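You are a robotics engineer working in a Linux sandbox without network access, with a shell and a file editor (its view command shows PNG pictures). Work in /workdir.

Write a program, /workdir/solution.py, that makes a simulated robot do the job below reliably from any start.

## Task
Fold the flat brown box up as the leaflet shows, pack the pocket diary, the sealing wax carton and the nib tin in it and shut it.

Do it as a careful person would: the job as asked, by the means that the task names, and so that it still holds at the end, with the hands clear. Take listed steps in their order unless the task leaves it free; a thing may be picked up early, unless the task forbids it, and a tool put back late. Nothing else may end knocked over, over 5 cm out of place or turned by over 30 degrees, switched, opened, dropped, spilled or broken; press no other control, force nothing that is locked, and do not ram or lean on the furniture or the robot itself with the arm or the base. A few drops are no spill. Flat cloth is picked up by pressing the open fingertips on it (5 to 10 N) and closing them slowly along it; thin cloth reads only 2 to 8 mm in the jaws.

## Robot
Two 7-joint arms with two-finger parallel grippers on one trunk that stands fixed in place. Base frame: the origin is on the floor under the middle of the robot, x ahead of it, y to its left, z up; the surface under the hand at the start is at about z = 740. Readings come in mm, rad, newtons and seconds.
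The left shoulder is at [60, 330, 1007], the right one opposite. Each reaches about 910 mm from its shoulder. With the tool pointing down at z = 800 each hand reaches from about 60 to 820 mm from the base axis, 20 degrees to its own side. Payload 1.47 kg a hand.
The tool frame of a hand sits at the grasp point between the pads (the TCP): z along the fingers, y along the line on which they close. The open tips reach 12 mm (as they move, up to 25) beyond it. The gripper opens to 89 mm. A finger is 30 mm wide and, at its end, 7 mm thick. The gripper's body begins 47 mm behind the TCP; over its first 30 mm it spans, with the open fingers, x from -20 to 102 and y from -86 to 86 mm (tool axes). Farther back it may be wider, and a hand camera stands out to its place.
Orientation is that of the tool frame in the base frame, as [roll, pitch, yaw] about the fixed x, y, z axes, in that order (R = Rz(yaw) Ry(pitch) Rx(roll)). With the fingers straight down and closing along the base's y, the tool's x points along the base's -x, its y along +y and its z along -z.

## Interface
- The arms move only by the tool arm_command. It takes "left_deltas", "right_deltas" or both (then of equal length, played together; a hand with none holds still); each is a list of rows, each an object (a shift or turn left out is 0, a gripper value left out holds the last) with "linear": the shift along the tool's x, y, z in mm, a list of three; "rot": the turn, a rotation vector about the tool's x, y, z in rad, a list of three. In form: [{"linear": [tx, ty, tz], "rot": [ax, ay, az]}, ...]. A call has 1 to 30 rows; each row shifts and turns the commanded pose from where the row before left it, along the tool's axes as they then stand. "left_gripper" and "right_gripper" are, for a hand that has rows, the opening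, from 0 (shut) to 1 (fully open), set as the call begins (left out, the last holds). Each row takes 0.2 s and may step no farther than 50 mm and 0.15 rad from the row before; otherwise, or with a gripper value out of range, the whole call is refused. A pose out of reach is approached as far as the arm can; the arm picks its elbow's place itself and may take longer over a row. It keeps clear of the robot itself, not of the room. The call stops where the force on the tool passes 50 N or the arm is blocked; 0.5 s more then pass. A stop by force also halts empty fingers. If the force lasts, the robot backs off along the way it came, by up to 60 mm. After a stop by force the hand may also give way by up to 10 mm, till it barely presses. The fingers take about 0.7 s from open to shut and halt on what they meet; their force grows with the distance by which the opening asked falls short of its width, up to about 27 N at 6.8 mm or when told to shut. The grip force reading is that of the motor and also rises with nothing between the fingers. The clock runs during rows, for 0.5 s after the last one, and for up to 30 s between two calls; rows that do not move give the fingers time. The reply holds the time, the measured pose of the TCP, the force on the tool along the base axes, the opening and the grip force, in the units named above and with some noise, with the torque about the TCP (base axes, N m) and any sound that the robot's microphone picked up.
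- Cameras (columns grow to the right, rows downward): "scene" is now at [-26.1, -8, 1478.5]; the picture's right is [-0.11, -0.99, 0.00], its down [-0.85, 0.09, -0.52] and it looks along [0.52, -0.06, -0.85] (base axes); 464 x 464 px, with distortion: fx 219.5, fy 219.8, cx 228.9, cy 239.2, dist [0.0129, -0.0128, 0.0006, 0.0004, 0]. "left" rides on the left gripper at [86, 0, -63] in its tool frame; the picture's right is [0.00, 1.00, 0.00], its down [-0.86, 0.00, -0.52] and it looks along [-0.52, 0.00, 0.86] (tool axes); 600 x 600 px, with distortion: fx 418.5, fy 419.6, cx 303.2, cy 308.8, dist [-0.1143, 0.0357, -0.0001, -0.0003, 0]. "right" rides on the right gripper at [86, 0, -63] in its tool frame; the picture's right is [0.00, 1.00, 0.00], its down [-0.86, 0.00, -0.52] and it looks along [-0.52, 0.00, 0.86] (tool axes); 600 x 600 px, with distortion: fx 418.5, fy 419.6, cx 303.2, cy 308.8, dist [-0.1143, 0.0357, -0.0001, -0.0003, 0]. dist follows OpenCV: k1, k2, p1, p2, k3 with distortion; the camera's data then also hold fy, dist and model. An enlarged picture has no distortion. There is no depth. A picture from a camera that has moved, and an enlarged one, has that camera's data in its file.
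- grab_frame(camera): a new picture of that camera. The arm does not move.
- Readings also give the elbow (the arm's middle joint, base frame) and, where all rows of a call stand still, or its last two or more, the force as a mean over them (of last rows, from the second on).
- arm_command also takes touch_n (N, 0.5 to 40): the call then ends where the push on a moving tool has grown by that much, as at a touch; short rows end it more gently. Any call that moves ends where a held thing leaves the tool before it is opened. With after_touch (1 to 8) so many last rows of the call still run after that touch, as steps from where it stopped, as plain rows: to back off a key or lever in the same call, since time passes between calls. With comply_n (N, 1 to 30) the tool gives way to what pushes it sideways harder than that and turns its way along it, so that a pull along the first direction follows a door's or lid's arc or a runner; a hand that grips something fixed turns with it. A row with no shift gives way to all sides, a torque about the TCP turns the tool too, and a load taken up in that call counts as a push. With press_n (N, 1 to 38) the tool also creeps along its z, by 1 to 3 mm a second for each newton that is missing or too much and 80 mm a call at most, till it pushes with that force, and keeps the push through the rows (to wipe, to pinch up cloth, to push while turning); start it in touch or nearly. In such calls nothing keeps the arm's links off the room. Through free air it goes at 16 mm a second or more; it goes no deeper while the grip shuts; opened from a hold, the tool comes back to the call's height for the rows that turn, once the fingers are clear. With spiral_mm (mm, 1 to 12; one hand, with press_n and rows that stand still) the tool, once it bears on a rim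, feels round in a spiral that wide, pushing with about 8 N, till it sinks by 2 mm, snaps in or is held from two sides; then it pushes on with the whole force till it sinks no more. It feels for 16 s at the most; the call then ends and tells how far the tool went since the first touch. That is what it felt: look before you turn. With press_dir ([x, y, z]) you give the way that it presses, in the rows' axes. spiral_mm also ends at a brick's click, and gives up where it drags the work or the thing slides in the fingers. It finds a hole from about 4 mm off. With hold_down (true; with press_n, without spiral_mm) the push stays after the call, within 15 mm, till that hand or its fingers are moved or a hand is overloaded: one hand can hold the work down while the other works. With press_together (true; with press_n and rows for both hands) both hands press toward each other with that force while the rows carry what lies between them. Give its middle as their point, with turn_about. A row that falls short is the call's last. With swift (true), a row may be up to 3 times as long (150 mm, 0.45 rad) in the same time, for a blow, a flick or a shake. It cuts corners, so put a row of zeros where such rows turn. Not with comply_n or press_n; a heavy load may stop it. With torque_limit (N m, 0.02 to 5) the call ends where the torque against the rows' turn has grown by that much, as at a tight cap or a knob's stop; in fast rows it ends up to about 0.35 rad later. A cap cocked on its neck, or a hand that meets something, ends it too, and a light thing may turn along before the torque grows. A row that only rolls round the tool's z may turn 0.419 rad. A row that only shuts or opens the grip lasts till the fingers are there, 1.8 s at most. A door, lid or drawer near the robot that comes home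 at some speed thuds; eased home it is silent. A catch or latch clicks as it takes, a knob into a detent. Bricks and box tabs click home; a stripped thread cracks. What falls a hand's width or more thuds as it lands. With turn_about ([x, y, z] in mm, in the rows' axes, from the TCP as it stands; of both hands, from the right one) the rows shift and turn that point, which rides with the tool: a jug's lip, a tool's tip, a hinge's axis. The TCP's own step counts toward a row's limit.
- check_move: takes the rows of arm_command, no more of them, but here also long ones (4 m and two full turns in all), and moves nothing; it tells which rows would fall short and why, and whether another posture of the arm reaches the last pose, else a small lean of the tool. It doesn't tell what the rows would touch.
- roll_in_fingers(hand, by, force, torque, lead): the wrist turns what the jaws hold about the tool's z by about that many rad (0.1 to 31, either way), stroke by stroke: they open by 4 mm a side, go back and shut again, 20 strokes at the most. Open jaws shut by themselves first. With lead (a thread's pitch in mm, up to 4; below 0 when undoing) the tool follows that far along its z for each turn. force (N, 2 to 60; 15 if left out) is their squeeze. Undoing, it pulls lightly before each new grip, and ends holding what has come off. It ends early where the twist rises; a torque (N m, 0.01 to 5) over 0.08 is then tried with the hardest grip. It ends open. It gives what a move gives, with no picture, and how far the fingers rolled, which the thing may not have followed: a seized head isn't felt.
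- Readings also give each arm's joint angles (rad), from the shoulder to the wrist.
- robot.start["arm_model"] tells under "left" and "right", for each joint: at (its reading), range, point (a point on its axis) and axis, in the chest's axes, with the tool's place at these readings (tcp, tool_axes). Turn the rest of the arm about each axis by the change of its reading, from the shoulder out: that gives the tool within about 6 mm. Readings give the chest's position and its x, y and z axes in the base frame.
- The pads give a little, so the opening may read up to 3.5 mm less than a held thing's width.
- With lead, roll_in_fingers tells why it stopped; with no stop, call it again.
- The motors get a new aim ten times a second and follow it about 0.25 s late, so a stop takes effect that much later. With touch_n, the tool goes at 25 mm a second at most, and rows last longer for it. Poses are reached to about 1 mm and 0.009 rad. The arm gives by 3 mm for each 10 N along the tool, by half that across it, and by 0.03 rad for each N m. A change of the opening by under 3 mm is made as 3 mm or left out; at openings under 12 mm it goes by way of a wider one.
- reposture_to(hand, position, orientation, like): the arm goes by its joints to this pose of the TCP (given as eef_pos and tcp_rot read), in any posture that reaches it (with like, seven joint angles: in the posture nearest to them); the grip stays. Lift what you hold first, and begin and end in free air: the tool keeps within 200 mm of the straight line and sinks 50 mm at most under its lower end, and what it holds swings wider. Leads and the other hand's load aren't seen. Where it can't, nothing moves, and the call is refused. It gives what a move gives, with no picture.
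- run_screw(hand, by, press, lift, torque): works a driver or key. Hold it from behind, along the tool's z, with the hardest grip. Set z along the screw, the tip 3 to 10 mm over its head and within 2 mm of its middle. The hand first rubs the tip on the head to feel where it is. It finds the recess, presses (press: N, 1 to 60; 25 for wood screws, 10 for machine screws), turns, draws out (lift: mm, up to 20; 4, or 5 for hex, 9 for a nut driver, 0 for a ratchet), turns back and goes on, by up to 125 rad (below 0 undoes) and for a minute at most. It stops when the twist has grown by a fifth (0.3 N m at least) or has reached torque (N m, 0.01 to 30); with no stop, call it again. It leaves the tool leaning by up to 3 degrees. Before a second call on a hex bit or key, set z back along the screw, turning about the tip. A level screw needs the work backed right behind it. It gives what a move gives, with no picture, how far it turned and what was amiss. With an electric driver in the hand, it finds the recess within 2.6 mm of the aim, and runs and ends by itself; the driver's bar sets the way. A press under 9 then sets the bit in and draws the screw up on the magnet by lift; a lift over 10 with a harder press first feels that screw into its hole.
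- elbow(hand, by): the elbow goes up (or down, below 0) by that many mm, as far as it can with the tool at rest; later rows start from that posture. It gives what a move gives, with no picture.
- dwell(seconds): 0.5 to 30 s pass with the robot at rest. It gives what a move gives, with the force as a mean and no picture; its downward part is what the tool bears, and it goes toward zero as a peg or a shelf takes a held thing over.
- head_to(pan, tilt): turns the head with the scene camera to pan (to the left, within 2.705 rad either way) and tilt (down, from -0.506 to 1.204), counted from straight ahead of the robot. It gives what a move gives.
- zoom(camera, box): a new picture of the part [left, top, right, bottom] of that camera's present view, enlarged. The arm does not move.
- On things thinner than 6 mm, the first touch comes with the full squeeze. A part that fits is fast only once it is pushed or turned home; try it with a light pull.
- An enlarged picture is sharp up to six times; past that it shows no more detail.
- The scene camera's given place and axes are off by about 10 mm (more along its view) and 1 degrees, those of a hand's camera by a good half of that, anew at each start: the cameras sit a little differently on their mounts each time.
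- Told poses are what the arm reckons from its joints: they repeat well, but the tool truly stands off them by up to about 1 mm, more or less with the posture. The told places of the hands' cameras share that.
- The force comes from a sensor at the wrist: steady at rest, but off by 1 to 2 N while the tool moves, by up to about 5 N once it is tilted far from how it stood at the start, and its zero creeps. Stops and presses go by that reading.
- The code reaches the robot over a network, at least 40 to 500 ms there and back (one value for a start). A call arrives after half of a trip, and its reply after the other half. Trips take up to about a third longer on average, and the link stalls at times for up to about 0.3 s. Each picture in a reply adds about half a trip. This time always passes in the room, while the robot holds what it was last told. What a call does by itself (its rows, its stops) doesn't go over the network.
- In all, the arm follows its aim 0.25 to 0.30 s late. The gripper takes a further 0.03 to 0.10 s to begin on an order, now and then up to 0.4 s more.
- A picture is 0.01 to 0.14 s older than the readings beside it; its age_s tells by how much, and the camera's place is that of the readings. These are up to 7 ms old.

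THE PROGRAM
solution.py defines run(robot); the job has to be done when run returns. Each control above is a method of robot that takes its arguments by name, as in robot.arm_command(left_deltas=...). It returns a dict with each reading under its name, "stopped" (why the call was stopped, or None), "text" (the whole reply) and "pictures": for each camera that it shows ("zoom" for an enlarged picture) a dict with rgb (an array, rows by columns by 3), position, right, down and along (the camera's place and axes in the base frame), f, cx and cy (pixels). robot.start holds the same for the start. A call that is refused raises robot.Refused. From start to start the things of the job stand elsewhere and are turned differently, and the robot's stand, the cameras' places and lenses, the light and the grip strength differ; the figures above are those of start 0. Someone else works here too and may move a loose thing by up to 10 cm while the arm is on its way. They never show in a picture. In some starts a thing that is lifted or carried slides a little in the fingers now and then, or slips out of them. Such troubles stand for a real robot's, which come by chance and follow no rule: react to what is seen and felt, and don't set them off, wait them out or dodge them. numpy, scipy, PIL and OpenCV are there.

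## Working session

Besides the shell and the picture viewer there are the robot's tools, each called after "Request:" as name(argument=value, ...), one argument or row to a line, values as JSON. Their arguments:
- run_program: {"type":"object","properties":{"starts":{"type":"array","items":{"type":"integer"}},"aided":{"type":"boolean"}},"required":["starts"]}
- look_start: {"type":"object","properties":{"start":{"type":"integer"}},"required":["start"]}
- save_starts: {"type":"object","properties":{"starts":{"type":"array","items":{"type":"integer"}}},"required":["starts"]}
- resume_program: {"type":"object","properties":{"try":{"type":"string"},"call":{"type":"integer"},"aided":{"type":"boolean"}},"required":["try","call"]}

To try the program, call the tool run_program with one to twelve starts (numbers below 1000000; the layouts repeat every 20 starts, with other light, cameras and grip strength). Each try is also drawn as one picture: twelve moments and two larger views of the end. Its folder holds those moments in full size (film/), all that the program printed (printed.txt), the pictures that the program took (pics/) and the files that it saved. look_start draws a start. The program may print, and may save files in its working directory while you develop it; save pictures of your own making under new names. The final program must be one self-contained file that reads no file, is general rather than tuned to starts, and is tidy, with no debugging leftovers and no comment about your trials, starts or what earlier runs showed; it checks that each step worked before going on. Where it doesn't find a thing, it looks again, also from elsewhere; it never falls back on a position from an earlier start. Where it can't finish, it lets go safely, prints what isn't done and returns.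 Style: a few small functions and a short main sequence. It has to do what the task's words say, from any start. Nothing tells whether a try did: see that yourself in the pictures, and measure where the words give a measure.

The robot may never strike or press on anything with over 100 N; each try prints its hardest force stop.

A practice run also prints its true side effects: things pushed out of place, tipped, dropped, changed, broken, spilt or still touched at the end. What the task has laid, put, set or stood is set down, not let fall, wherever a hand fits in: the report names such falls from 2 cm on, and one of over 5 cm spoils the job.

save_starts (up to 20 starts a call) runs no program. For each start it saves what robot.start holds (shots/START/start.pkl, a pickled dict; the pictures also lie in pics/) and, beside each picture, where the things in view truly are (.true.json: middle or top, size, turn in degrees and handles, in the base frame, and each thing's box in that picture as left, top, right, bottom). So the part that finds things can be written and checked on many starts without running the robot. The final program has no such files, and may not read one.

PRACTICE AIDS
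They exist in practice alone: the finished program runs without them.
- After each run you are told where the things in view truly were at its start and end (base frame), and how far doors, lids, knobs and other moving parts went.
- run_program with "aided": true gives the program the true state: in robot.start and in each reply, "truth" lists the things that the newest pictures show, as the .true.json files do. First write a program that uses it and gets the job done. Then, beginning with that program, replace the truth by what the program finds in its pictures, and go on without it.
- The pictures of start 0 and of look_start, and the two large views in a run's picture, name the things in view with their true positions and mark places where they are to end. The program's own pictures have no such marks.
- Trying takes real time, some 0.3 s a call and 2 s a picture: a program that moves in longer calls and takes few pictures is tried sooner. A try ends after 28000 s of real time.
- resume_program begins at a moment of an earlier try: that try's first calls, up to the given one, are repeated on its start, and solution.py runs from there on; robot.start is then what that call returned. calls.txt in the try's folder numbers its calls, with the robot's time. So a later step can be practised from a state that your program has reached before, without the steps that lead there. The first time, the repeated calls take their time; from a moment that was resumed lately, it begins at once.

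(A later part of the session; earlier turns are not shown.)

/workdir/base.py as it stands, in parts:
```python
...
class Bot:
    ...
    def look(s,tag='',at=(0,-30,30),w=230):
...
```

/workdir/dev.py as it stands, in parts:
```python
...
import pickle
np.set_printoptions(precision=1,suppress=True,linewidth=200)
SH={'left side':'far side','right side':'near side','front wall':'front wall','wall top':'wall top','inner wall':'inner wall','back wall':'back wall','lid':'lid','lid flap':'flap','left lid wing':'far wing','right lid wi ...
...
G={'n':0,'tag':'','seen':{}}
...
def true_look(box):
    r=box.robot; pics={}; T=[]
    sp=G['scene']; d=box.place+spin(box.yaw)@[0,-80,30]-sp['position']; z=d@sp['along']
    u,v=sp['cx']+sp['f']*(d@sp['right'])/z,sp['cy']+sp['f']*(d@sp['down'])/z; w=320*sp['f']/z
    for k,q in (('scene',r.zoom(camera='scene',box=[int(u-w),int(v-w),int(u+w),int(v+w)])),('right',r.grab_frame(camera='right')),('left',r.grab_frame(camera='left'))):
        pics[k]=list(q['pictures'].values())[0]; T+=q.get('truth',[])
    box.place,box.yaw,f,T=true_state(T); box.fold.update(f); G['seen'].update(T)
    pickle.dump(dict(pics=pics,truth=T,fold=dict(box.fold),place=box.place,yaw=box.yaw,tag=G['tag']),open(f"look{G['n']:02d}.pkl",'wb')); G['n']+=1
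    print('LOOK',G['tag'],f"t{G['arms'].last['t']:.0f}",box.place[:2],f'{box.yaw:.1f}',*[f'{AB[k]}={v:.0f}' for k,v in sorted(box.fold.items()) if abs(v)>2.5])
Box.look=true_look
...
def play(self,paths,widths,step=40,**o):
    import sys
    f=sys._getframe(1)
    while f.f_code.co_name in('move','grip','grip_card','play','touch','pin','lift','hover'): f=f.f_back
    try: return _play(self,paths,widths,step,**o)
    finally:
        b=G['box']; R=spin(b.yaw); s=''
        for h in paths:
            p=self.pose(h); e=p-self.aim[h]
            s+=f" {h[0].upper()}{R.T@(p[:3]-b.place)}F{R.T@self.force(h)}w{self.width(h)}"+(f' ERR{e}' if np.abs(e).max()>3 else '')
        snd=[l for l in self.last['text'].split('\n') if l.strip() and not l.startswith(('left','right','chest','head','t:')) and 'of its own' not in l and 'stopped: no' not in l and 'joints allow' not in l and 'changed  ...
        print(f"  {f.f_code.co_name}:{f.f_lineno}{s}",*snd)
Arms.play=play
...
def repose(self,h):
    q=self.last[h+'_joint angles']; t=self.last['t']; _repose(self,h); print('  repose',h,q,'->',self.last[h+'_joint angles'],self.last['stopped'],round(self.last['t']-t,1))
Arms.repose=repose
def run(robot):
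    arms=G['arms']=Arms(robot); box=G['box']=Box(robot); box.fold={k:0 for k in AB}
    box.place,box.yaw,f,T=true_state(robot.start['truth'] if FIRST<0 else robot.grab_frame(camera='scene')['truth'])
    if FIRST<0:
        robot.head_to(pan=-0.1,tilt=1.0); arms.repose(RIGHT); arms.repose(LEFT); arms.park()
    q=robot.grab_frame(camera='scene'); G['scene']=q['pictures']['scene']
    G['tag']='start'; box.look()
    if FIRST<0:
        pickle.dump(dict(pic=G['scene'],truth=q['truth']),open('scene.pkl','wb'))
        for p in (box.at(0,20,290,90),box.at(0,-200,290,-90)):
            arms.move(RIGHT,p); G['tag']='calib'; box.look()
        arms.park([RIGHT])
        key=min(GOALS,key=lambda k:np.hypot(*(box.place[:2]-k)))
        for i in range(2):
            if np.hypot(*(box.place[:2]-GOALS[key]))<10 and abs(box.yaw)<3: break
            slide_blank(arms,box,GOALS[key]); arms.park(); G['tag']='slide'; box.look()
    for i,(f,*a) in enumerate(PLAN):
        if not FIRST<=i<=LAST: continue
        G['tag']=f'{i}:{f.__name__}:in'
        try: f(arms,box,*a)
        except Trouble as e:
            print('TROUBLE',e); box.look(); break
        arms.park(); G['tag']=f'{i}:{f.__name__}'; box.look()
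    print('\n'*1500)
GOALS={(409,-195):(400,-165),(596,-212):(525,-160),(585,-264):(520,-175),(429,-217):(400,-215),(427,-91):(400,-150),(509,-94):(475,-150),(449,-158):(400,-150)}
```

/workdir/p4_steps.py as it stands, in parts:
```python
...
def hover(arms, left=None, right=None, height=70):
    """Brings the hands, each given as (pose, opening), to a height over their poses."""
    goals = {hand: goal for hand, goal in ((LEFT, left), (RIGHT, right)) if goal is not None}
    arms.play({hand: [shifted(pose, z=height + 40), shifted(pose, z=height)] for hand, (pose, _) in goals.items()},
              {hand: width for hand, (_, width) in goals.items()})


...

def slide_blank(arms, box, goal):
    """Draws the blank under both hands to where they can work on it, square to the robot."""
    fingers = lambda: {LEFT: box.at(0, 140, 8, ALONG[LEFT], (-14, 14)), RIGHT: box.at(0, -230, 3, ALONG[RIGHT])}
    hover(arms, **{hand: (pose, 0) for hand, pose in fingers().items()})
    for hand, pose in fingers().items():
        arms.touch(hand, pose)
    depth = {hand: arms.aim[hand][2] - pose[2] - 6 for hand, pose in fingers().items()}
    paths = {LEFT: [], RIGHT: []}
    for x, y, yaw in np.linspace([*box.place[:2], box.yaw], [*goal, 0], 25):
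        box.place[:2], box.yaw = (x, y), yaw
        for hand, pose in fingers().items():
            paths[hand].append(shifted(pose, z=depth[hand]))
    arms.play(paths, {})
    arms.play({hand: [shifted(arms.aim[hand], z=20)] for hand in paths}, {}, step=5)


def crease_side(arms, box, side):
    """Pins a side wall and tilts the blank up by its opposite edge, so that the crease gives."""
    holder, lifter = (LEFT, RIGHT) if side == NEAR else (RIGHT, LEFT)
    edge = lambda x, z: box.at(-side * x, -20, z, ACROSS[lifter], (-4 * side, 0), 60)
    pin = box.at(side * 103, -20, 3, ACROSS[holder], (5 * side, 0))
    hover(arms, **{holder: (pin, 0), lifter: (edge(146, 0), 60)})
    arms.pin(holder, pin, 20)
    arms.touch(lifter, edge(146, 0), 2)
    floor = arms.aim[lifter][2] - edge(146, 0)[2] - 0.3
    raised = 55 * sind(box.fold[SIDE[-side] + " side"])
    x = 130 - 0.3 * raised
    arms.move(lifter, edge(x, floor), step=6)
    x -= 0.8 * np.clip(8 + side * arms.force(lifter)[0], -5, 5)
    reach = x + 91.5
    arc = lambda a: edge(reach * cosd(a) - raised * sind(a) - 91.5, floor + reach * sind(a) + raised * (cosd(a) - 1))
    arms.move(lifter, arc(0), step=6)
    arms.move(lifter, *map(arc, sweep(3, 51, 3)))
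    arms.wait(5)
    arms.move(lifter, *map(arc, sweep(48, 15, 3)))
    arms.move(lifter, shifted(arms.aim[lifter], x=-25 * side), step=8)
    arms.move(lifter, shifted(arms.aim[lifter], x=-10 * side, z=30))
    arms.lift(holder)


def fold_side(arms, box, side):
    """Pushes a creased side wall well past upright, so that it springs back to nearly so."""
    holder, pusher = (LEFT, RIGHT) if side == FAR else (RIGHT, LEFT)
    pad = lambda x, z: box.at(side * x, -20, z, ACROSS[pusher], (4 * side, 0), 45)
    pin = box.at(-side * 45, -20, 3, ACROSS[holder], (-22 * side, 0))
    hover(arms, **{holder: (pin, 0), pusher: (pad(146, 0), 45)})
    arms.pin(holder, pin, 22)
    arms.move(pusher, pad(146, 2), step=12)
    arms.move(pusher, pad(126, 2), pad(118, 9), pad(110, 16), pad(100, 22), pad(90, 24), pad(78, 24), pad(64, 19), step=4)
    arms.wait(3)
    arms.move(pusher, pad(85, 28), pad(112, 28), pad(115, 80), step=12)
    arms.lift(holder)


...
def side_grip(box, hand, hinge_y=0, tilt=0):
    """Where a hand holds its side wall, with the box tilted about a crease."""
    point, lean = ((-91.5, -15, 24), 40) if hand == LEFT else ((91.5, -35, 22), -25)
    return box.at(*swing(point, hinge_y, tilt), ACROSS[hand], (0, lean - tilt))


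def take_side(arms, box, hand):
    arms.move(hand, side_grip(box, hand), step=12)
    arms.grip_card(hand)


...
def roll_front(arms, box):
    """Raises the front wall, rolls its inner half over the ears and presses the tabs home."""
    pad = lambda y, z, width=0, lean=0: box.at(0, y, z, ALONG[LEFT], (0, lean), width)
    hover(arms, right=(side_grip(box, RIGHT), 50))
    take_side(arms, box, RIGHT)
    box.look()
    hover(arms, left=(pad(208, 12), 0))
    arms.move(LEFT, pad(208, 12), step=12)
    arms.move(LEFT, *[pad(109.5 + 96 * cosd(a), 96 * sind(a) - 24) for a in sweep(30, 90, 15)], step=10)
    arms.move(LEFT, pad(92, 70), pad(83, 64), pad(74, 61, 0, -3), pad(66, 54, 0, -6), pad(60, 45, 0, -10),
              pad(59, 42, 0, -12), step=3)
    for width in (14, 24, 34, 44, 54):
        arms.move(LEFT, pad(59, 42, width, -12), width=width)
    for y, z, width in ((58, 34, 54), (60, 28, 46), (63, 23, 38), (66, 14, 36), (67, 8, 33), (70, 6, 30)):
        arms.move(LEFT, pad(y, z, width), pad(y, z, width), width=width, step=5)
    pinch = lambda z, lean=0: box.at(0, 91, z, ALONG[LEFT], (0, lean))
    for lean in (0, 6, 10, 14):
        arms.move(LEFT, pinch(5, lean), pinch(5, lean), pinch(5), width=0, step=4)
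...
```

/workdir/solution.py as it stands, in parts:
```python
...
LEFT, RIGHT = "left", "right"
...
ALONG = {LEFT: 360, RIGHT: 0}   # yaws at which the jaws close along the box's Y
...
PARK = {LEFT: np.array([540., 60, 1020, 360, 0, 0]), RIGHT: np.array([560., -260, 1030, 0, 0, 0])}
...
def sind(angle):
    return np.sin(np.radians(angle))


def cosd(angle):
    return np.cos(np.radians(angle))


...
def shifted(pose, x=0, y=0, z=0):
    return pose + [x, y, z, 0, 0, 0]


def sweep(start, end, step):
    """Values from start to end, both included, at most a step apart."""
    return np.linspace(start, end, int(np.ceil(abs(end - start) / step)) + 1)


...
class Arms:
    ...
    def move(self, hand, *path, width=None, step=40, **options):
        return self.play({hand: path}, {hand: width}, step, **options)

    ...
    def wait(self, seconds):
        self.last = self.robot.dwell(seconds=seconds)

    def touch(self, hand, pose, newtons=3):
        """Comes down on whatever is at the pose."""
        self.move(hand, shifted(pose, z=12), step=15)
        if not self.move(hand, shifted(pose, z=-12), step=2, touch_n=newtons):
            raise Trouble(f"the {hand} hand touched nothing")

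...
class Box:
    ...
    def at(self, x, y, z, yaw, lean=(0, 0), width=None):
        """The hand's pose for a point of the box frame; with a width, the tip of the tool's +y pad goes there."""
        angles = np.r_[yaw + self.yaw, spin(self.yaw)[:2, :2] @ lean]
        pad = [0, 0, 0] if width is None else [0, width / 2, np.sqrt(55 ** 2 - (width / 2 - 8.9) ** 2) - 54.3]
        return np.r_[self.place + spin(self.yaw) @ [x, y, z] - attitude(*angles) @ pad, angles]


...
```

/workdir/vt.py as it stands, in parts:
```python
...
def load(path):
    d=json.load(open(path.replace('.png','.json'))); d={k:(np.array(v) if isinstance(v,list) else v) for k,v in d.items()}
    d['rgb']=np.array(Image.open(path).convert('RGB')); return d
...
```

```bash
cd /workdir && for s in 6 13; do echo == $s; grep -v '^$' runs/039_start$s/printed.txt | cut -c1-170 | grep -E "LOOK|TROUBLE|roll_front|crease_side|slide" | head -70; done
```

```text
== 6
LOOK start t12 [427. -91.] -8.0
LOOK calib t16 [427. -91.] -8.0
LOOK calib t22 [427. -91.] -8.0
  slide_blank:202 L[ -0.4 140.8  78.6]F[-0.4  0.  -0.1]w0.0 R[   2.3 -229.1   72.2]F[ 0.  -0.1  0.3]w0.0
  slide_blank:204 L[ -0.3 140.5  20.5]F[-0.2  0.3 -0.1]w0.0
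  slide_blank:204 L[ -0.5 140.4   6.9]F[-0.5  0.5  0.9]w0.0
  slide_blank:204 R[   1.9 -229.2   14.8]F[ 0.6 -0.3  0.6]w0.0
  slide_blank:204 R[   2.2 -229.     2.9]F[ 0.3 -0.3  0.8]w0.0
  slide_blank:211 L[  4.4 143.3   6. ]F[ 1.9  8.4 12.9]w0.0 ERR[ 4.4  3.3  5.   0.  -0.2 -0.1] R[   2.5 -227.9    2.6]F[-1.2  3.2 16.1]w0.0 ERR[ 2.5  2.1  5.7  0.1 -0.2 -
  slide_blank:212 L[ -0.3 140.1  21.3]F[-0.2  0.3 -0.9]w0.0 R[  -0.7 -230.6   16.7]F[ 0.3 -0.3  0.1]w0.0
LOOK slide t50 [ 403. -148.] -0.8
  crease_side:220 L[-102.   -19.6   72.8]F[ 0.1  0.3 -0.1]w0.0 R[114.9 -20.9  68.8]F[ 0.1 -0.6  0.5]w60.1
  crease_side:221 L[-102.8  -19.8   14.6]F[-0.4  0.1 -0.1]w0.0
  crease_side:221 L[-102.1  -19.2    3. ]F[-0.   0.1  0.6]w0.0
  crease_side:221 L[-101.5  -20.6    2.3]F[-0.6  8.2 20.4]w0.0
  crease_side:222 R[114.1 -20.   10.2]F[ 0.1 -0.1  0.4]w60.1
  crease_side:222 R[113.9 -20.3  -0.8]F[ 0.  -0.5  0.7]w60.1
  crease_side:226 R[103.3 -20.   -0.6]F[ 5.  -0.8 -0.4]w60.9 ERR[ 3.5 -0.   0.5 -0.2 -0.3 -0. ]
  crease_side:230 R[102.4 -20.6   0.2]F[ 7.9 -0.7  0.3]w61.5 ERR[ 5.  -0.6  1.4 -0.3 -0.5 -0. ]
  crease_side:231 R[ 20.4 -20.1 171.4]F[ 6.5 -0.7  3.5]w61.5 ERR[ 4.2 -0.2  2.3 -0.3 -0.7 -0.1]
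  crease_side:233 R[ 93.6 -21.   57.1]F[ 5.8 -1.6  2.2]w61.1 ERR[ 3.6 -1.1  1.6 -0.4 -0.5  0.1]
  crease_side:234 R[115.1 -19.8  54.9]F[ 0.2 -0.2  0.6]w60.1
  crease_side:235 R[124.9 -19.9  85.2]F[0.1 0.  0.2]w60.1
  crease_side:236 L[-102.2  -19.6   12.4]F[-0.1  0.3 -0.1]w0.0 ERR[ -0.6   1.  -10.9  -0.2   0.1   0.1]
  crease_side:236 L[-101.6  -19.4   51.6]F[ 0.3 -0.1 -0.2]w0.0 ERR[ -0.    1.2 -10.7  -0.2   0.1   0.1]
LOOK 0:crease_side t89 [ 401. -149.] -0.8
  crease_side:220 L[-116.3  -18.4   68.4]F[ 0.1  0.1 -0.5]w60.1 R[103.9 -20.1  73.1]F[ 0.5 -0.2  0.5]w0.0
  crease_side:221 R[104.3 -20.1  14.4]F[-0.2 -0.3  0.6]w0.0
  crease_side:221 R[105.  -19.9   3. ]F[ 0.  -0.4  1.6]w0.0
  crease_side:221 R[105.5 -19.4   2.9]F[-5.5 -4.1 19.8]w0.0
  crease_side:222 L[-116.7  -18.7   10.3]F[ 0.  -0.1  0. ]w60.1
  crease_side:222 L[-116.5  -18.    -1.1]F[-0.1  0.3  0.2]w60.1
  crease_side:226 L[-100.8  -20.4   -1. ]F[-2.2  0.4  0.4]w60.5
  crease_side:230 L[-99.  -21.2  -0.8]F[-5.5  0.9  1.5]w61.1 ERR[-3.2 -1.2  0.6 -0.1  0.3 -0.1]
  crease_side:231 L[-15.7 -20.4 167.5]F[-2.5  1.5  0.3]w60.5
  crease_side:233 L[-89.4 -20.7  54.7]F[-2.4 -0.9  0.7]w60.5
  crease_side:234 L[-113.4  -21.2   54.2]F[-0.1  0.3 -0.2]w60.1
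  crease_side:235 L[-122.2  -19.9   84.9]F[ 0.1  0.4 -0.1]w60.1
  crease_side:236 R[105.1 -20.1  13.6]F[ 0.1 -0.7  0.5]w0.0 ERR[ -0.4  -0.7 -10.3   0.1   0.2  -0.1]
  crease_side:236 R[105.6 -20.9  52.6]F[ 0.6 -0.3  0.5]w0.0 ERR[  0.1  -1.5 -10.3   0.1   0.1  -0.1]
LOOK 1:crease_side t127 [ 403. -149.] -0.3 Sf=17
LOOK 2:fold_side t160 [ 404. -149.] 0.0 Sf=17
LOOK 3:fold_side t194 [ 403. -150.] 0.0 Sf=77
LOOK 4:fold_ears t237 [ 404. -149.] 0.0 Eff=79 Sf=76 Efn=79
LOOK 5:fold_ears t282 [ 404. -150.] 0.0 Ebf=79 Eff=79 Sf=76 Ebn=80 Efn=79
LOOK 6:crease_front t318 [ 403. -151.] 0.0 Ebf=79 Eff=79 Sf=78 F=18 Ebn=80 Efn=78
  roll_front:302 R[ 92.1 -34.5  90.6]F[-0.7 -0.2  1. ]w50.4
LOOK 7:roll_front:in t326 [ 404. -152.] 0.0 Ebf=79 Eff=79 Sf=90 F=16 Ebn=80 Efn=78 Sn=75
  roll_front:305 L[ -1.  208.6  82.2]F[ 0.1  0.3 -0.2]w0.0
  roll_front:306 L[ -1.  208.4  12.4]F[-0.3  0.2  0.1]w0.0
  roll_front:307 L[ -0.6 109.8  72.3]F[-0.1  0.5  0. ]w0.0
  roll_front:308 L[-0.5 59.7 42. ]F[-0.1  0.3  0.2]w0.0
  roll_front:311 L[-0.8 66.  44.5]F[-0.1  0.   0.2]w14.1
  roll_front:311 L[-0.6 70.9 45.6]F[ 0.2 -0.1  0.2]w23.9
  roll_front:311 L[-1.5 75.9 46. ]F[0.  0.3 0.4]w34.0
  roll_front:311 L[-0.4 81.1 46.5]F[0.1 0.2 0. ]w44.1
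  roll_front:311 L[-0.5 86.2 45.9]F[0.2 0.  0.2]w54.0
  roll_front:313 L[-1.3 85.2 31.8]F[0.  0.1 0.2]w54.0
  roll_front:313 L[-0.5 83.2 26.9]F[-0.2  0.1 -0.1]w46.0
  roll_front:313 L[-0.4 82.1 23. ]F[-0.2  0.3  0.2]w38.0
  roll_front:313 L[-1.  84.6 14.2]F[ 0.   0.1 -0.3]w34.9
  roll_front:313 L[-1.2 83.4  8.7]F[-0.1  0.2  0.2]w31.9
  roll_front:313 L[-1.2 85.9  6.2]F[-0.1 -0.1 -0.3]w28.8
  roll_front:316 L[-0.5 91.1  5.6]F[-0.2  0.2 -0.3]w0.0
TROUBLE the rolled front wall is 0.0 mm thick
LOOK 7:roll_front:in t359 [ 404. -152.] 0.0 Ebf=79 Eff=81 Sf=90 F=17 Ebn=80 Efn=78 Sn=75
== 13
LOOK start t12 [ 429. -217.] -13.9
LOOK calib t16 [ 429. -217.] -13.9
LOOK calib t22 [ 429. -217.] -13.9
  slide_blank:202 L[ -0.9 140.4  78.4]F[-0.3  0.4 -0.2]w0.0 R[   0.5 -229.5   72.8]F[ 0.2 -0.   0.1]w0.0
  slide_blank:204 L[ -0.9 140.1  20.3]F[-0.4  0.1  0. ]w0.0
  slide_blank:204 L[ -1.1 139.8   6.8]F[-0.4  0.7  1. ]w0.0
  slide_blank:204 R[   0.2 -229.7   14. ]F[ 0.2 -0.3  0.1]w0.0
  slide_blank:204 R[   0.9 -229.5    2.8]F[ 0.6 -0.4  0.3]w0.0
  slide_blank:211 L[  5.9 139.9   6.4]F[4.9 1.1 8.4]w0.0 ERR[ 5.9 -0.1  5.6  0.3 -0.6  0.3] R[  -0.8 -230.2    2.5]F[-6.6 -1.2 15.9]w0.0 ERR[-0.8 -0.2  5.7  0.   0.2  0. 
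  slide_blank:212 L[  0.3 140.   20.8]F[-0.3  0.4 -0.4]w0.0 R[  -1.9 -230.    17. ]F[ 0.2 -0.1 -0.4]w0.0
LOOK slide t50 [ 419. -217.] -6.2
  slide_blank:202 L[ -0.2 140.2  78.5]F[-0.4  0.8 -0.2]w0.0 R[  -0.5 -231.1   73. ]F[0.4 0.  0.1]w0.0
  slide_blank:204 L[ -0.  139.7  20.4]F[-0.3  0.5 -0.2]w0.0
  slide_blank:204 L[ -0.1 139.8   7. ]F[-0.2  0.6  1.2]w0.0
  slide_blank:204 R[   0.3 -230.2   15. ]F[ 0.1 -0.1 -0.4]w0.0
  slide_blank:204 R[   0.5 -230.8    2.9]F[-0.1 -0.   0.4]w0.0
  slide_blank:211 L[  5.5 139.5   6.2]F[5.  1.3 8.8]w0.0 ERR[ 5.5 -0.5  5.2  0.1 -0.5 -0. ] R[  -1.8 -231.2    2.5]F[-6.6 -1.7 17.6]w0.0 ERR[-1.8 -1.2  5.6 -0.2  0.2  0.1
  slide_blank:212 L[  0.1 140.6  20.6]F[-0.3  0.5 -0.3]w0.0 R[  -1.3 -230.1   16.7]F[ 0.1 -0.3 -0.3]w0.0
LOOK slide t73 [ 415. -216.] -5.1
  crease_side:220 L[-103.9  -22.    74. ]F[-0.7  0.   1.1]w0.0 R[115.7 -20.5  67.7]F[ 0.2 -0.1  0. ]w60.1
  crease_side:221 L[-103.   -20.9   15.2]F[ 0.2 -0.2  0.2]w0.0
  crease_side:221 L[-103.3  -21.2    3. ]F[0.2 0.2 0.8]w0.0
  crease_side:221 L[-103.   -22.     2.3]F[-2.2  8.4 20. ]w0.0
  crease_side:222 R[115.7 -19.9   9.8]F[ 0.  -0.4  0.2]w60.1
  crease_side:222 R[114.9 -19.6  -0.8]F[ 0.2 -0.4  0. ]w60.1
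  crease_side:226 R[103.9 -20.6  -0.1]F[ 6.9  0.  -0.4]w61.1 ERR[ 4.  -1.   1.1 -0.1 -0.5 -0.1]
  crease_side:230 R[103.9 -21.1   0.3]F[ 7.1  0.2 -0.5]w61.1 ERR[ 4.8 -1.5  1.5 -0.1 -0.5 -0.1]
  crease_side:231 R[ 17.4 -20.  169.7]F[ 0.4 -0.8 -0.2]w60.1
  crease_side:233 R[ 92.  -20.3  55.5]F[0.  0.  0.1]w60.1
  crease_side:234 R[116.9 -17.8  55.1]F[ 0.  -0.3  0. ]w60.1
  crease_side:235 R[126.8 -17.   86.1]F[ 0.3 -0.2 -0.3]w60.1
  crease_side:236 L[-102.6  -20.2   10.3]F[ 0.3  0.3 -0.1]w0.0 ERR[  0.6   1.7 -13.   -0.    0.   -0.3]
  crease_side:236 L[-102.1  -20.6   48.9]F[ 0.4  0.7 -0.5]w0.0 ERR[  1.    1.3 -13.4  -0.    0.   -0.3]
LOOK 0:crease_side t111 [ 416. -217.] -5.1
  crease_side:220 L[-115.9  -18.1   67.8]F[ 0.6  0.6 -0.1]w60.1 R[103.  -19.9  72.8]F[ 0.1 -0.2  0.1]w0.0
  crease_side:221 R[102.7 -20.   14.7]F[ 0.1 -0.2  0.2]w0.0
  crease_side:221 R[103.2 -20.2   3.4]F[-0.1 -0.3  0.9]w0.0
  crease_side:221 R[104.1 -19.8   2.7]F[-5.3 -5.4 19.4]w0.0
  crease_side:222 L[-116.5  -17.8    9.8]F[0.3 0.3 0. ]w60.1
  crease_side:222 L[-116.7  -17.8   -1.3]F[0.2 0.4 0.2]w60.1
  crease_side:226 L[-101.4  -19.8   -1.4]F[-2.5  1.1  0.5]w60.4
  crease_side:230 L[-99.7 -20.6  -1.3]F[-5.2  1.3  0.5]w61.1 ERR[-4.  -0.2  0.4 -0.   0.4 -0.1]
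  crease_side:231 L[-15.4 -20.  167.8]F[-2.8  0.9 -0.8]w60.4
  crease_side:233 L[-89.2 -19.7  54.5]F[-2.3 -0.3  0.5]w60.4
  crease_side:234 L[-112.8  -22.4   54.5]F[ 0.2  0.3 -0.2]w60.1
  crease_side:235 L[-122.8  -23.4   84.6]F[-0.   0.2 -0.1]w60.1
  crease_side:236 R[102.9 -20.2  13.6]F[ 0.2  0.1 -0.3]w0.0 ERR[ -1.2  -0.4 -10.1   0.1   0.1  -0.1]
  crease_side:236 R[103.4 -20.   52.9]F[1.1 0.5 0.6]w0.0 ERR[-0.7 -0.1 -9.8  0.1 -0.  -0.2]
LOOK 1:crease_side t151 [ 417. -217.] -4.0 Sf=18
LOOK 2:fold_side t184 [ 420. -217.] -3.7 Sf=18
LOOK 3:fold_side t219 [ 420. -218.] -4.0 Sf=78
LOOK 4:fold_ears t261 [ 421. -220.] -3.7 Eff=78 Sf=76
LOOK 5:fold_ears t309 [ 422. -222.] -3.2 Ebf=78 Eff=78 Sf=76 Ebn=81
LOOK 6:crease_front t346 [ 420. -225.] -2.9 Ebf=78 Eff=78 Sf=78 F=18 Ebn=80
  roll_front:302 R[ 90.3 -34.7  91.9]F[0.5 0.4 0.3]w50.2
LOOK 7:roll_front:in t354 [ 417. -226.] -2.9 Ebf=78 Eff=78 Sf=89 F=17 Ebn=80 Efn=78 Sn=71
  roll_front:305 L[ -1.7 207.5  82.2]F[ 0.1 -0.1 -0.5]w0.0
  roll_front:306 L[ -2.4 207.5  12.1]F[ 0.2  0.2 -0.2]w0.0
  roll_front:307 L[ -0.8 109.9  75. ]F[0.4 2.6 3.9]w0.0 ERR[-0.8  0.5  3.   0.2  0.3 -0. ]
  roll_front:308 L[-0.6 59.5 46.2]F[-0.2  3.1  6.4]w0.0 ERR[-0.6  0.5  4.3  0.2  0.3 -0. ]
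  roll_front:311 L[-0.9 64.2 47. ]F[ 1.2 -0.3  3.6]w14.5
  roll_front:311 L[-0.2 69.7 48.7]F[ 1.2 -0.2  3.3]w24.8 ERR[-0.3 -0.9  3.6 -0.2  0.1  0.1]
  roll_front:311 L[-0.3 75.  48.3]F[1.6 0.1 3. ]w34.0
  roll_front:311 L[-0.3 79.9 48.3]F[1.4 0.2 2.6]w44.6
  roll_front:311 L[-0.5 84.6 48.6]F[ 1.3 -0.6  3.5]w55.1 ERR[-0.6 -1.2  3.3 -0.   0.2  0.3]
  roll_front:313 L[-0.5 82.2 36.4]F[ 1.2 -1.3  5.3]w55.4 ERR[-0.7 -2.7  4.8  0.   0.   0.4]
  roll_front:313 L[-0.6 79.6 35.4]F[-0.5  0.7 11.2]w49.2 ERR[-0.7 -3.4  8.5  0.  -0.3  0.6]
  roll_front:313 L[ 0.1 79.3 36.2]F[-3.8  9.  21.2]w45.2 ERR[-0.1 -2.7 13.4  0.1 -0.   1.4]
  roll_front:313 L[ 0.  79.1 35.8]F[-4.9  9.2 33.3]w45.2 ERR[-0.2 -4.9 21.9  0.1 -0.2  1.2]
  roll_front:313 L[ 0.  75.7 28.1]F[-2.5  2.2 27.7]w53.5 ERR[-0.4 -7.8 19.9  0.1 -0.5  1.2]
```

```bash
cd /workdir && cat vt.py mont.py mock.py; ls runs/039_start6 runs/039_start6/pics | head -80; nproc; free -g
```

```text
import numpy as np, cv2, json
from PIL import Image
def load(path):
    d=json.load(open(path.replace('.png','.json'))); d={k:(np.array(v) if isinstance(v,list) else v) for k,v in d.items()}
    d['rgb']=np.array(Image.open(path).convert('RGB')); return d
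def project(pic,P):
    d=np.asarray(P,float)-pic['position']
    z=d@pic['along']; x=d@pic['right']/z; y=d@pic['down']/z
    k1,k2,p1,p2,k3=pic.get('dist',np.zeros(5))
    r=x*x+y*y; g=1+r*(k1+r*(k2+r*k3))
    u=x*g+2*p1*x*y+p2*(r+2*x*x); v=y*g+p1*(r+2*y*y)+2*p2*x*y
    return np.stack([pic['cx']+pic['f']*u,pic['cy']+pic.get('fy',pic['f'])*v],-1)
def ortho(pic,o,yaw,xs,ys,z,k):
    X,Y=np.meshgrid(np.arange(xs[1],xs[0],-1/k),np.arange(ys[1],ys[0],-1/k),indexing='ij')
    c,s=np.cos(yaw),np.sin(yaw)
    P=np.stack([o[0]+c*X-s*Y,o[1]+s*X+c*Y,0*X+z],-1)
    uv=project(pic,P).astype(np.float32)
    return cv2.remap(pic['rgb'],uv[...,0],uv[...,1],cv2.INTER_CUBIC)
import sys
from PIL import Image, ImageDraw
out=sys.argv[1]; cols=int(sys.argv[2]); size=int(sys.argv[3]); files=sys.argv[4:]
rot=out.endswith('_r.png')
rows=(len(files)+cols-1)//cols
im=Image.new('RGB',(cols*size,rows*size))
for i,f in enumerate(files):
    a=Image.open(f).convert('RGB')
    k=size/max(a.size); a=a.resize((int(a.size[0]*k),int(a.size[1]*k)),Image.LANCZOS)
    if rot: a=a.rotate(180)
    ImageDraw.Draw(a).text((4,4),f.split('/')[-1],fill=(0,255,255))
    im.paste(a,((i%cols)*size,(i//cols)*size))
im.save(out)
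import pickle,json,glob,numpy as np,os,sys
from scipy.spatial.transform import Rotation as Rot
class Mock:
    class Refused(Exception): pass
    def __init__(s):
        s.start=pickle.load(open('/workdir/shots/0/start.pkl','rb'))
        T=json.load(open(glob.glob('/workdir/shots/0/pics/*scene.true.json')[0])); s.T=T if isinstance(T,list) else T['things']
        s.start['truth']=s.T; s.r=dict(s.start); s.n=0
    def rep(s,why=None): s.r['stopped']=why; s.r['text']=''; s.n+=1; return dict(s.r)
    def arm_command(s,**k):
        why=None; L=set()
        for h in('left','right'):
            rows=k.get(h+'_deltas')
            if not rows: assert h+'_gripper' not in k; continue
            assert 1<=len(rows)<=30; L.add(len(rows)); json.dumps(k)
            p=np.array(s.r[h+'_eef_pos'],float); R=Rot.from_euler('xyz',s.r[h+'_tcp_rot']).as_matrix()
            for r in rows[:len(rows)//2] if 'touch_n' in k else rows:
                assert np.linalg.norm(r['linear'])<=50 and np.linalg.norm(r['rot'])<=0.15,r
                p=p+R@r['linear']; R=R@Rot.from_rotvec(r['rot']).as_matrix()
            s.r[h+'_eef_pos']=p.tolist(); s.r[h+'_tcp_rot']=Rot.from_matrix(R).as_euler('xyz').tolist()
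            if h+'_gripper' in k:
                assert 0<=k[h+'_gripper']<=1
                f=sys._getframe(); names=[]
                while f: names.append(f.f_code.co_name); f=f.f_back
                s.r[h+'_width']=max(k[h+'_gripper']*88.8,3 if 'grip_card' in names else 9 if 'roll_front' in names else 30 if 'pack' in names else 0)
        assert len(L)==1; s.r['t']+=0.2*L.pop()+0.6
        return s.rep('changed by as much' if 'touch_n' in k else None)
    def reposture_to(s,hand,position,orientation,like): s.r[hand+'_eef_pos']=position; s.r[hand+'_tcp_rot']=orientation; s.r[hand+'_joint angles']=like; return s.rep()
    def dwell(s,seconds): s.r['t']+=seconds; return s.rep()
    def head_to(s,pan,tilt): return s.rep()
    def grab_frame(s,camera): return dict(pictures={camera:s.start['pictures'][camera]},truth=s.T)
    def zoom(s,camera,box): return dict(pictures={'zoom':s.start['pictures'][camera]},truth=s.T)
if __name__=='__main__':
    sys.path.insert(0,'/workdir'); os.makedirs('/tmp/mock',exist_ok=True); os.chdir('/tmp/mock')
    import solution; m=Mock(); solution.run(m); print(m.n,'calls',m.r['t'])
runs/039_start6:
calls.txt
film
film.png
look00.pkl
look01.pkl
look02.pkl
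look03.pkl
look04.pkl
look05.pkl
look06.pkl
look07.pkl
look08.pkl
look09.pkl
look10.pkl
look11.pkl
look12.pkl
pics
printed.txt
scene.pkl
solution.py

runs/039_start6/pics:
000_left.json
000_left.png
000_right.json
000_right.png
000_scene.json
000_scene.png
007_scene.json
007_scene.png
008_zoom.json
008_zoom.png
009_right.json
009_right.png
010_left.json
010_left.png
012_zoom.json
012_zoom.png
013_right.json
013_right.png
014_left.json
014_left.png
017_zoom.json
017_zoom.png
018_right.json
018_right.png
019_left.json
019_left.png
034_zoom.json
034_zoom.png
035_right.json
035_right.png
036_left.json
036_left.png
061_zoom.json
061_zoom.png
062_right.json
062_right.png
063_left.json
063_left.png
085_zoom.json
085_zoom.png
086_right.json
086_right.png
087_left.json
087_left.png
105_zoom.json
105_zoom.png
106_right.json
106_right.png
107_left.json
107_left.png
123_zoom.json
123_zoom.png
124_right.json
124_right.png
125_left.json
125_left.png
149_zoom.json
2
               total        used        free      shared  buff/cache   available
Mem:               3           0           3           0           0           3
Swap:              0           0           0
```

```bash
cd /workdir && cat > showlook.py <<'E'
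import sys,pickle,numpy as np
from PIL import Image,ImageDraw
out=sys.argv[1]; S=int(sys.argv[2]); fs=sys.argv[3:]
im=Image.new('RGB',(3*S,S*len(fs)))
for i,f in enumerate(fs):
    d=pickle.load(open(f,'rb'))
    for j,k in enumerate(('scene','right','left')):
        a=Image.fromarray(d['pics'][k]['rgb']).resize((S,S),Image.LANCZOS)
        ImageDraw.Draw(a).text((3,3),f[5:]+' '+d['tag']+' '+k,fill=(0,255,255)); im.paste(a,(j*S,i*S))
im.save(out)
E
python3 showlook.py pics/a.png 520 runs/039_start6/look03.pkl runs/039_start6/look05.pkl runs/039_start6/look10.pkl; grep -v '^$' runs/039_start13/printed.txt | cut -c1-150 | tail -8;  grep -v '^$' runs/036_start0/printed.txt | cut -c1-150 | tail -32
```

```text
  roll_front:313 L[ 0.  75.7 28.1]F[-2.5  2.2 27.7]w53.5 ERR[-0.4 -7.8 19.9  0.1 -0.5  1.2]
  roll_front:313 L[ 0.6 86.8 11.6]F[-0.7  7.   9.1]w34.6 ERR[ 0.7  1.7  5.2  0.2 -0.  -0.5]
  roll_front:316 L[ 0.5 90.  10.6]F[0.2 1.9 8. ]w33.3 ERR[ 0.4 -1.1  5.6  0.2  0.   0.2]
  roll_front:316 L[ 0.2 90.1 10.4]F[1.2 1.6 7. ]w33.3 ERR[ 0.1 -0.9  5.4  0.2  0.   0. ]
  roll_front:316 L[-0.2 90.4 10.2]F[0.7 2.4 6.8]w33.3 ERR[-0.3 -0.5  5.2  0.1  0.   0.4]
  roll_front:316 L[-0.4 90.1  9.7]F[0.2 1.2 6. ]w33.3 ERR[-0.5 -0.8  4.7  0.   0.2  0.4]
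TROUBLE the rolled front wall is 33.3 mm thick
LOOK 7:roll_front:in t406 [ 418. -227.] -2.1 Ebf=78 Eff=89 Sf=90 F=87 I=13 Ebn=80 Efn=102 Sn=87 T=80
  crease_front:287 R[ 91.3  22.9 111.7]F[-1.  -1.9 -2.7]w2.8
  crease_front:289 R[ 92.1 -24.3  57.5]F[ 0.8 -1.4 -1.3]w2.8
  crease_front:290 L[ -0.9 108.9  14.6]F[-0.4  0.1 -0.5]w0.0 ERR[-0.8  0.7 -9.6  0.1  0.4 -0.3]
  crease_front:290 L[ -0.7 109.   53.6]F[ 0.3  0.3 -0.3]w0.0 ERR[-0.6  0.8 -9.7  0.3  0.2 -0.2]
  crease_front:291 R[ 91.7 -33.9  23. ]F[-0.1  0.8  1.8]w3.2
  leave_side:277 R[ 91.8 -34.3  22.1]F[-0.4 -0.  -0.5]w44.8
  leave_side:278 R[ 91.5 -35.1  92.1]F[ 0.1 -0.1 -0.4]w44.8
  park:155 R[155.7 -77.6 290.7]F[ 0.4 -0.4 -0.4]w0.0 L[115.3 241.4 279.6]F[-0.1  0.5 -0.8]w0.0
LOOK 6:crease_front t359 [ 409. -174.] -4.0 Ebf=80 Eff=80 Sf=78 F=18 Efn=80
  roll_front:298 R[ 91.5 -34.3  91.7]F[-0.2 -0.1 -0.4]w50.4
  take_side:272 R[ 90.9 -33.4  21.5]F[-0.3 -0.2 -0.7]w50.4
  take_side:273 R[ 91.4 -33.9  21.8]F[-0.6 -0.6 -0.1]w2.8
LOOK 7:roll_front:in t368 [ 409. -174.] -4.0 Ebf=80 Eff=80 Sf=89 F=18 Ebn=81 Efn=80 Sn=75
  roll_front:301 L[ -0.1 209.9  82.2]F[-0.3  0.1 -0.7]w0.0
  roll_front:302 L[ -0.3 209.6  11.8]F[-0.3  0.2 -0.6]w0.0
  roll_front:303 L[  0.2 111.1  74.3]F[-0.3  3.1  3.4]w0.0
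  roll_front:304 L[ 0.2 60.3 45.6]F[-0.4  2.6  4.7]w0.0 ERR[ 0.3  1.3  3.6 -0.1 -0.1  0.1]
  roll_front:307 L[ 0.1 66.2 46.8]F[0.6 0.  3.2]w14.0
  roll_front:307 L[ 0.5 70.2 47.7]F[ 1.  -0.6  3.2]w24.4
  roll_front:307 L[ 0.2 75.9 48.7]F[0.2 0.  2.9]w34.4 ERR[ 0.2  0.3  3.1 -0.   0.1 -0.1]
  roll_front:307 L[-0.2 80.1 48.8]F[ 0.5 -0.8  3.3]w44.8 ERR[-0.2 -0.6  3.1  0.  -0.1  0.3]
  roll_front:307 L[-0.3 85.5 48.1]F[-0.4 -0.7  3.4]w54.0
  roll_front:309 L[-0.  82.5 36.8]F[ 0.4 -1.7  6.5]w54.8 ERR[-0.2 -2.5  5.2 -0.3 -0.1  0.6]
  roll_front:309 L[ 0.2 77.2 36.2]F[ 0.6 -4.4 11.8]w48.0 ERR[-0.2 -5.8  9.3 -0.5 -0.1  1.3]
  roll_front:309 L[ 0.5 77.8 36.8]F[-3.4  3.3 22.4]w40.8 ERR[ 0.2 -4.2 14.  -0.5 -0.   1.2]
  roll_front:309 L[ 0.  83.4 15. ]F[-0.8 -1.2  1.7]w34.4
  roll_front:309 L[ 0.  83.4 15. ]F[-0.8 -1.2  1.7]w34.4
  roll_front:309 L[-0.  82.8  8.5]F[ 1.4 -0.4 -0.7]w33.6
  roll_front:309 L[-0.3 83.7  6.9]F[ 1.7 -0.9 -0.1]w31.2
  roll_front:310 L[-0.2 86.   5.9]F[0.2 4.7 0.6]w19.6
TROUBLE the rolled front wall is 19.6 mm thick
LOOK 7:roll_front:in t404 [ 409. -177.] -4.0 Ebf=80 Eff=90 Sf=90 F=89 I=88 Ebn=81 Efn=90 Sn=88 T=78
```

View /workdir/pics/a.png

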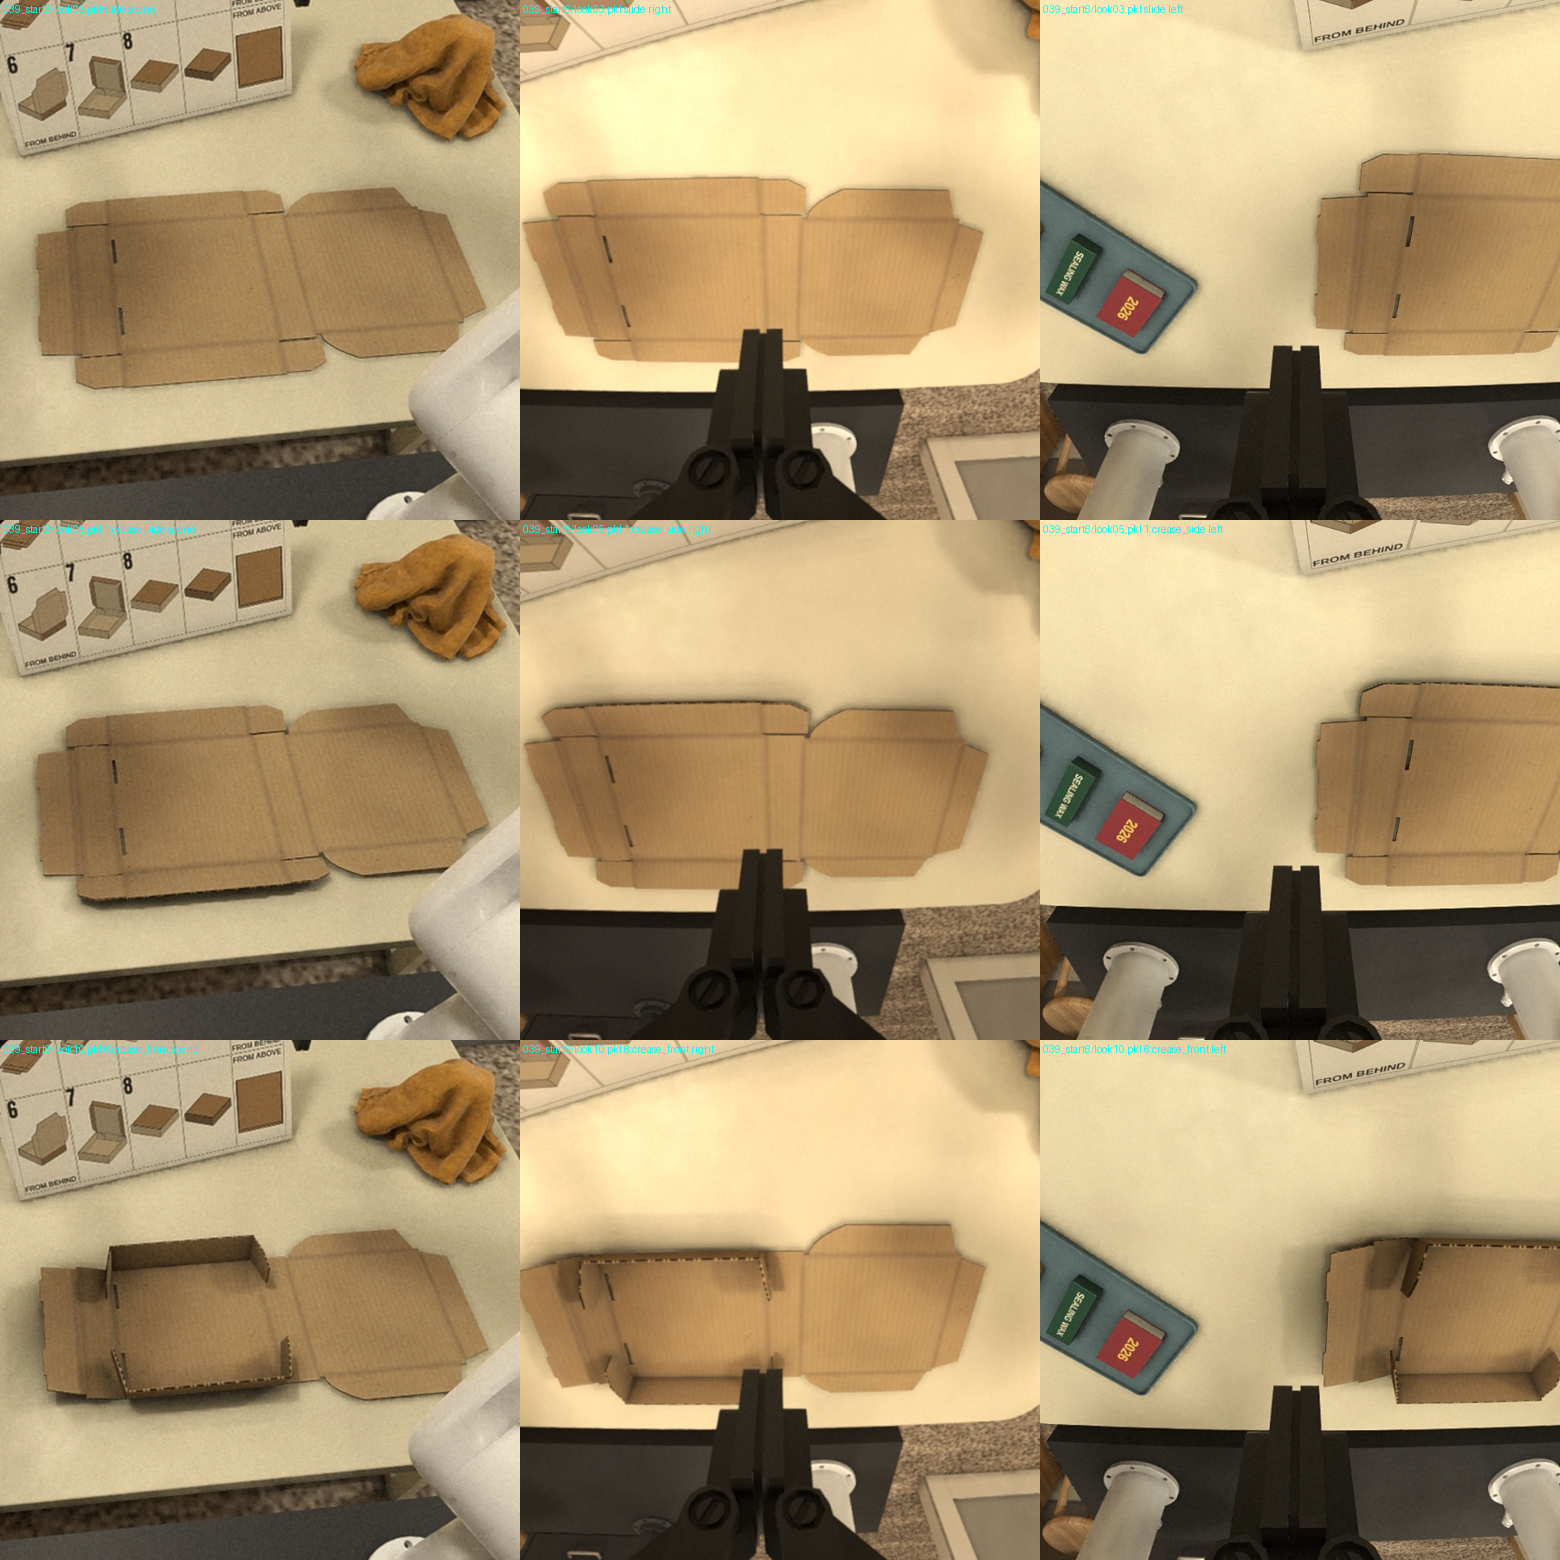

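```bash
cd /workdir && python3 - <<'E'
s=open('p4_steps.py').read()
old=s[s.index("def slide_blank"):s.index("def crease_side")]
new='''def slide_blank(arms, box, goal):
    """Draws the blank under both hands to where they can work on it; the hand that goes farther presses harder."""
    fingers = lambda: {LEFT: box.at(0, 140, 8, ALONG[LEFT], (-14, 14)), RIGHT: box.at(0, -230, 3, ALONG[RIGHT])}
    hover(arms, **{hand: (pose, 0) for hand, pose in fingers().items()})
    for hand, pose in fingers().items():
        arms.touch(hand, pose)
    stations = []
    for x, y, box.yaw in np.linspace([*box.place[:2], box.yaw], [*goal, 0], 25):
        box.place[:2] = x, y
        stations.append(fingers())
    travel = {hand: np.linalg.norm(stations[-1][hand][:2] - stations[0][hand][:2]) for hand in PARK}
    depth = {hand: max(2, most * travel[hand] / max(travel.values())) for hand, most in ((LEFT, 11), (RIGHT, 7))}
    sunk = {hand: arms.aim[hand][2] - stations[0][hand][2] - depth[hand] for hand in PARK}
    arms.play({hand: [shifted(station[hand], z=sunk[hand]) for station in stations] for hand in PARK}, {})
    arms.play({hand: [shifted(arms.aim[hand], z=24)] for hand in PARK}, {}, step=5)


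'''
s=s.replace(old,new)
s=s.replace("ACROSS[holder], (5 * side, 0))","ACROSS[holder], (12 * side, 0))")
s=s.replace("[2] - 0.3\n    raised","[2] - 1.6\n    raised")
s=s.replace("sweep(3, 51, 3)","sweep(3, 48, 3)").replace("sweep(48, 15, 3)","sweep(45, 15, 3)")
s=s.replace("pad(78, 24), pad(64, 19), step=4)\n    arms.wait(3)","pad(78, 24), pad(64, 19), pad(*G['fold'][:2]), step=4)\n    arms.wait(G['fold'][2])")
old=s[s.index("    hover(arms, left=(pad(208, 12), 0))"):s.index("    arms.move(LEFT, pad(92, 70)")]
new='''    hover(arms, left=(shifted(ramp(14), y=12), 0))
    arms.move(LEFT, shifted(ramp(14), y=12), step=12)
    arms.move(LEFT, *map(ramp, sweep(14, 90, 8)), step=10)
'''
s=s.replace(old,new)
s=s.replace('''    hover(arms, right=(side_grip(box, RIGHT), 50))
    take_side(arms, box, RIGHT)
    box.look()
''','''
    def ramp(a):
        lean = np.interp(a, (25, 70), (25, 0))
        up = np.interp(a, (14, 45, 90), (14, 22, 25))
        return pad(96.5 + 96 * cosd(a) - up * sind(lean) + 13 * cosd(lean),
                   1.5 + 96 * sind(a) - up * cosd(lean) - 13 * sind(lean), 0, lean)

    hover(arms, right=(side_grip(box, RIGHT), 50))
    take_side(arms, box, RIGHT)
    box.look()
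''')
open('p4_steps.py','w').write(s)
d=open('dev.py').read()
d=d.replace("        for i in range(2):\n            if np.hypot(*(box.place[:2]-GOALS[key]))<10 and abs(box.yaw)<3: break","        G['fold']=FOLDS.get(key,(62,16,10))\n        for i in range(3):\n            if np.hypot(*(box.place[:2]-GOALS[key]))<12 and abs(box.yaw)<3: break")
d=d.replace("    print('\\n'*1500)\n","")
d+="FOLDS={(409,-195):(62,15,3),(427,-91):(64,18,25),(429,-217):(62,15,25),(596,-212):(61,12,10)}\n"
open('dev.py','w').write(d)
E
./mk && python3 mock.py | tail -3; python3 -c "
from solution import *
for a in (14,17,25,45,70,90):
    lean = np.interp(a, (25, 70), (25, 0)); up = np.interp(a, (14, 45, 90), (14, 22, 25))
    print(a,96.5 + 96 * cosd(a) - up * sind(lean) + 13 * cosd(lean),1.5 + 96 * sind(a) - up * cosd(lean) - 13 * sind(lean))"
```

```text
  park:155 R[158.  -45.5 290. ]F[0. 0. 0.]w0.0 L[ 97.8 269.5 280. ]F[0. 0. 0.]w0.0
LOOK 15:shut_lid t673 [ 409. -195.] -7.2
298 calls 672.8
14 195.51373528960232 6.542155556425912
17 193.84341380788786 10.683679590663775
25 188.17120257316756 21.316262020183494
45 171.72129523071152 44.90494661433584
70 142.3339337592642 68.04382492878052
90 109.5 72.5
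```

```bash
cd /workdir && python3 - <<'E'
d=open('dev.py').read()
d=d.replace("np.set_printoptions","def log(*a):\n    with open('log.txt','a') as f: print(*a,file=f)\nnp.set_printoptions",1)
d=d.replace("print('LOOK'","log('LOOK'").replace('print(f"  {f.f_code','log(f"  {f.f_code').replace("print('  repose'","log('  repose'").replace("print('TROUBLE',e);","print('TROUBLE',e); log('TROUBLE',e);")
open('dev.py','w').write(d)
E
sed -i "s/    print('ST',tag/    log('ST',tag/" mx; ./mk && python3 mock.py | tail -3
```

```text
298 calls 672.8
```

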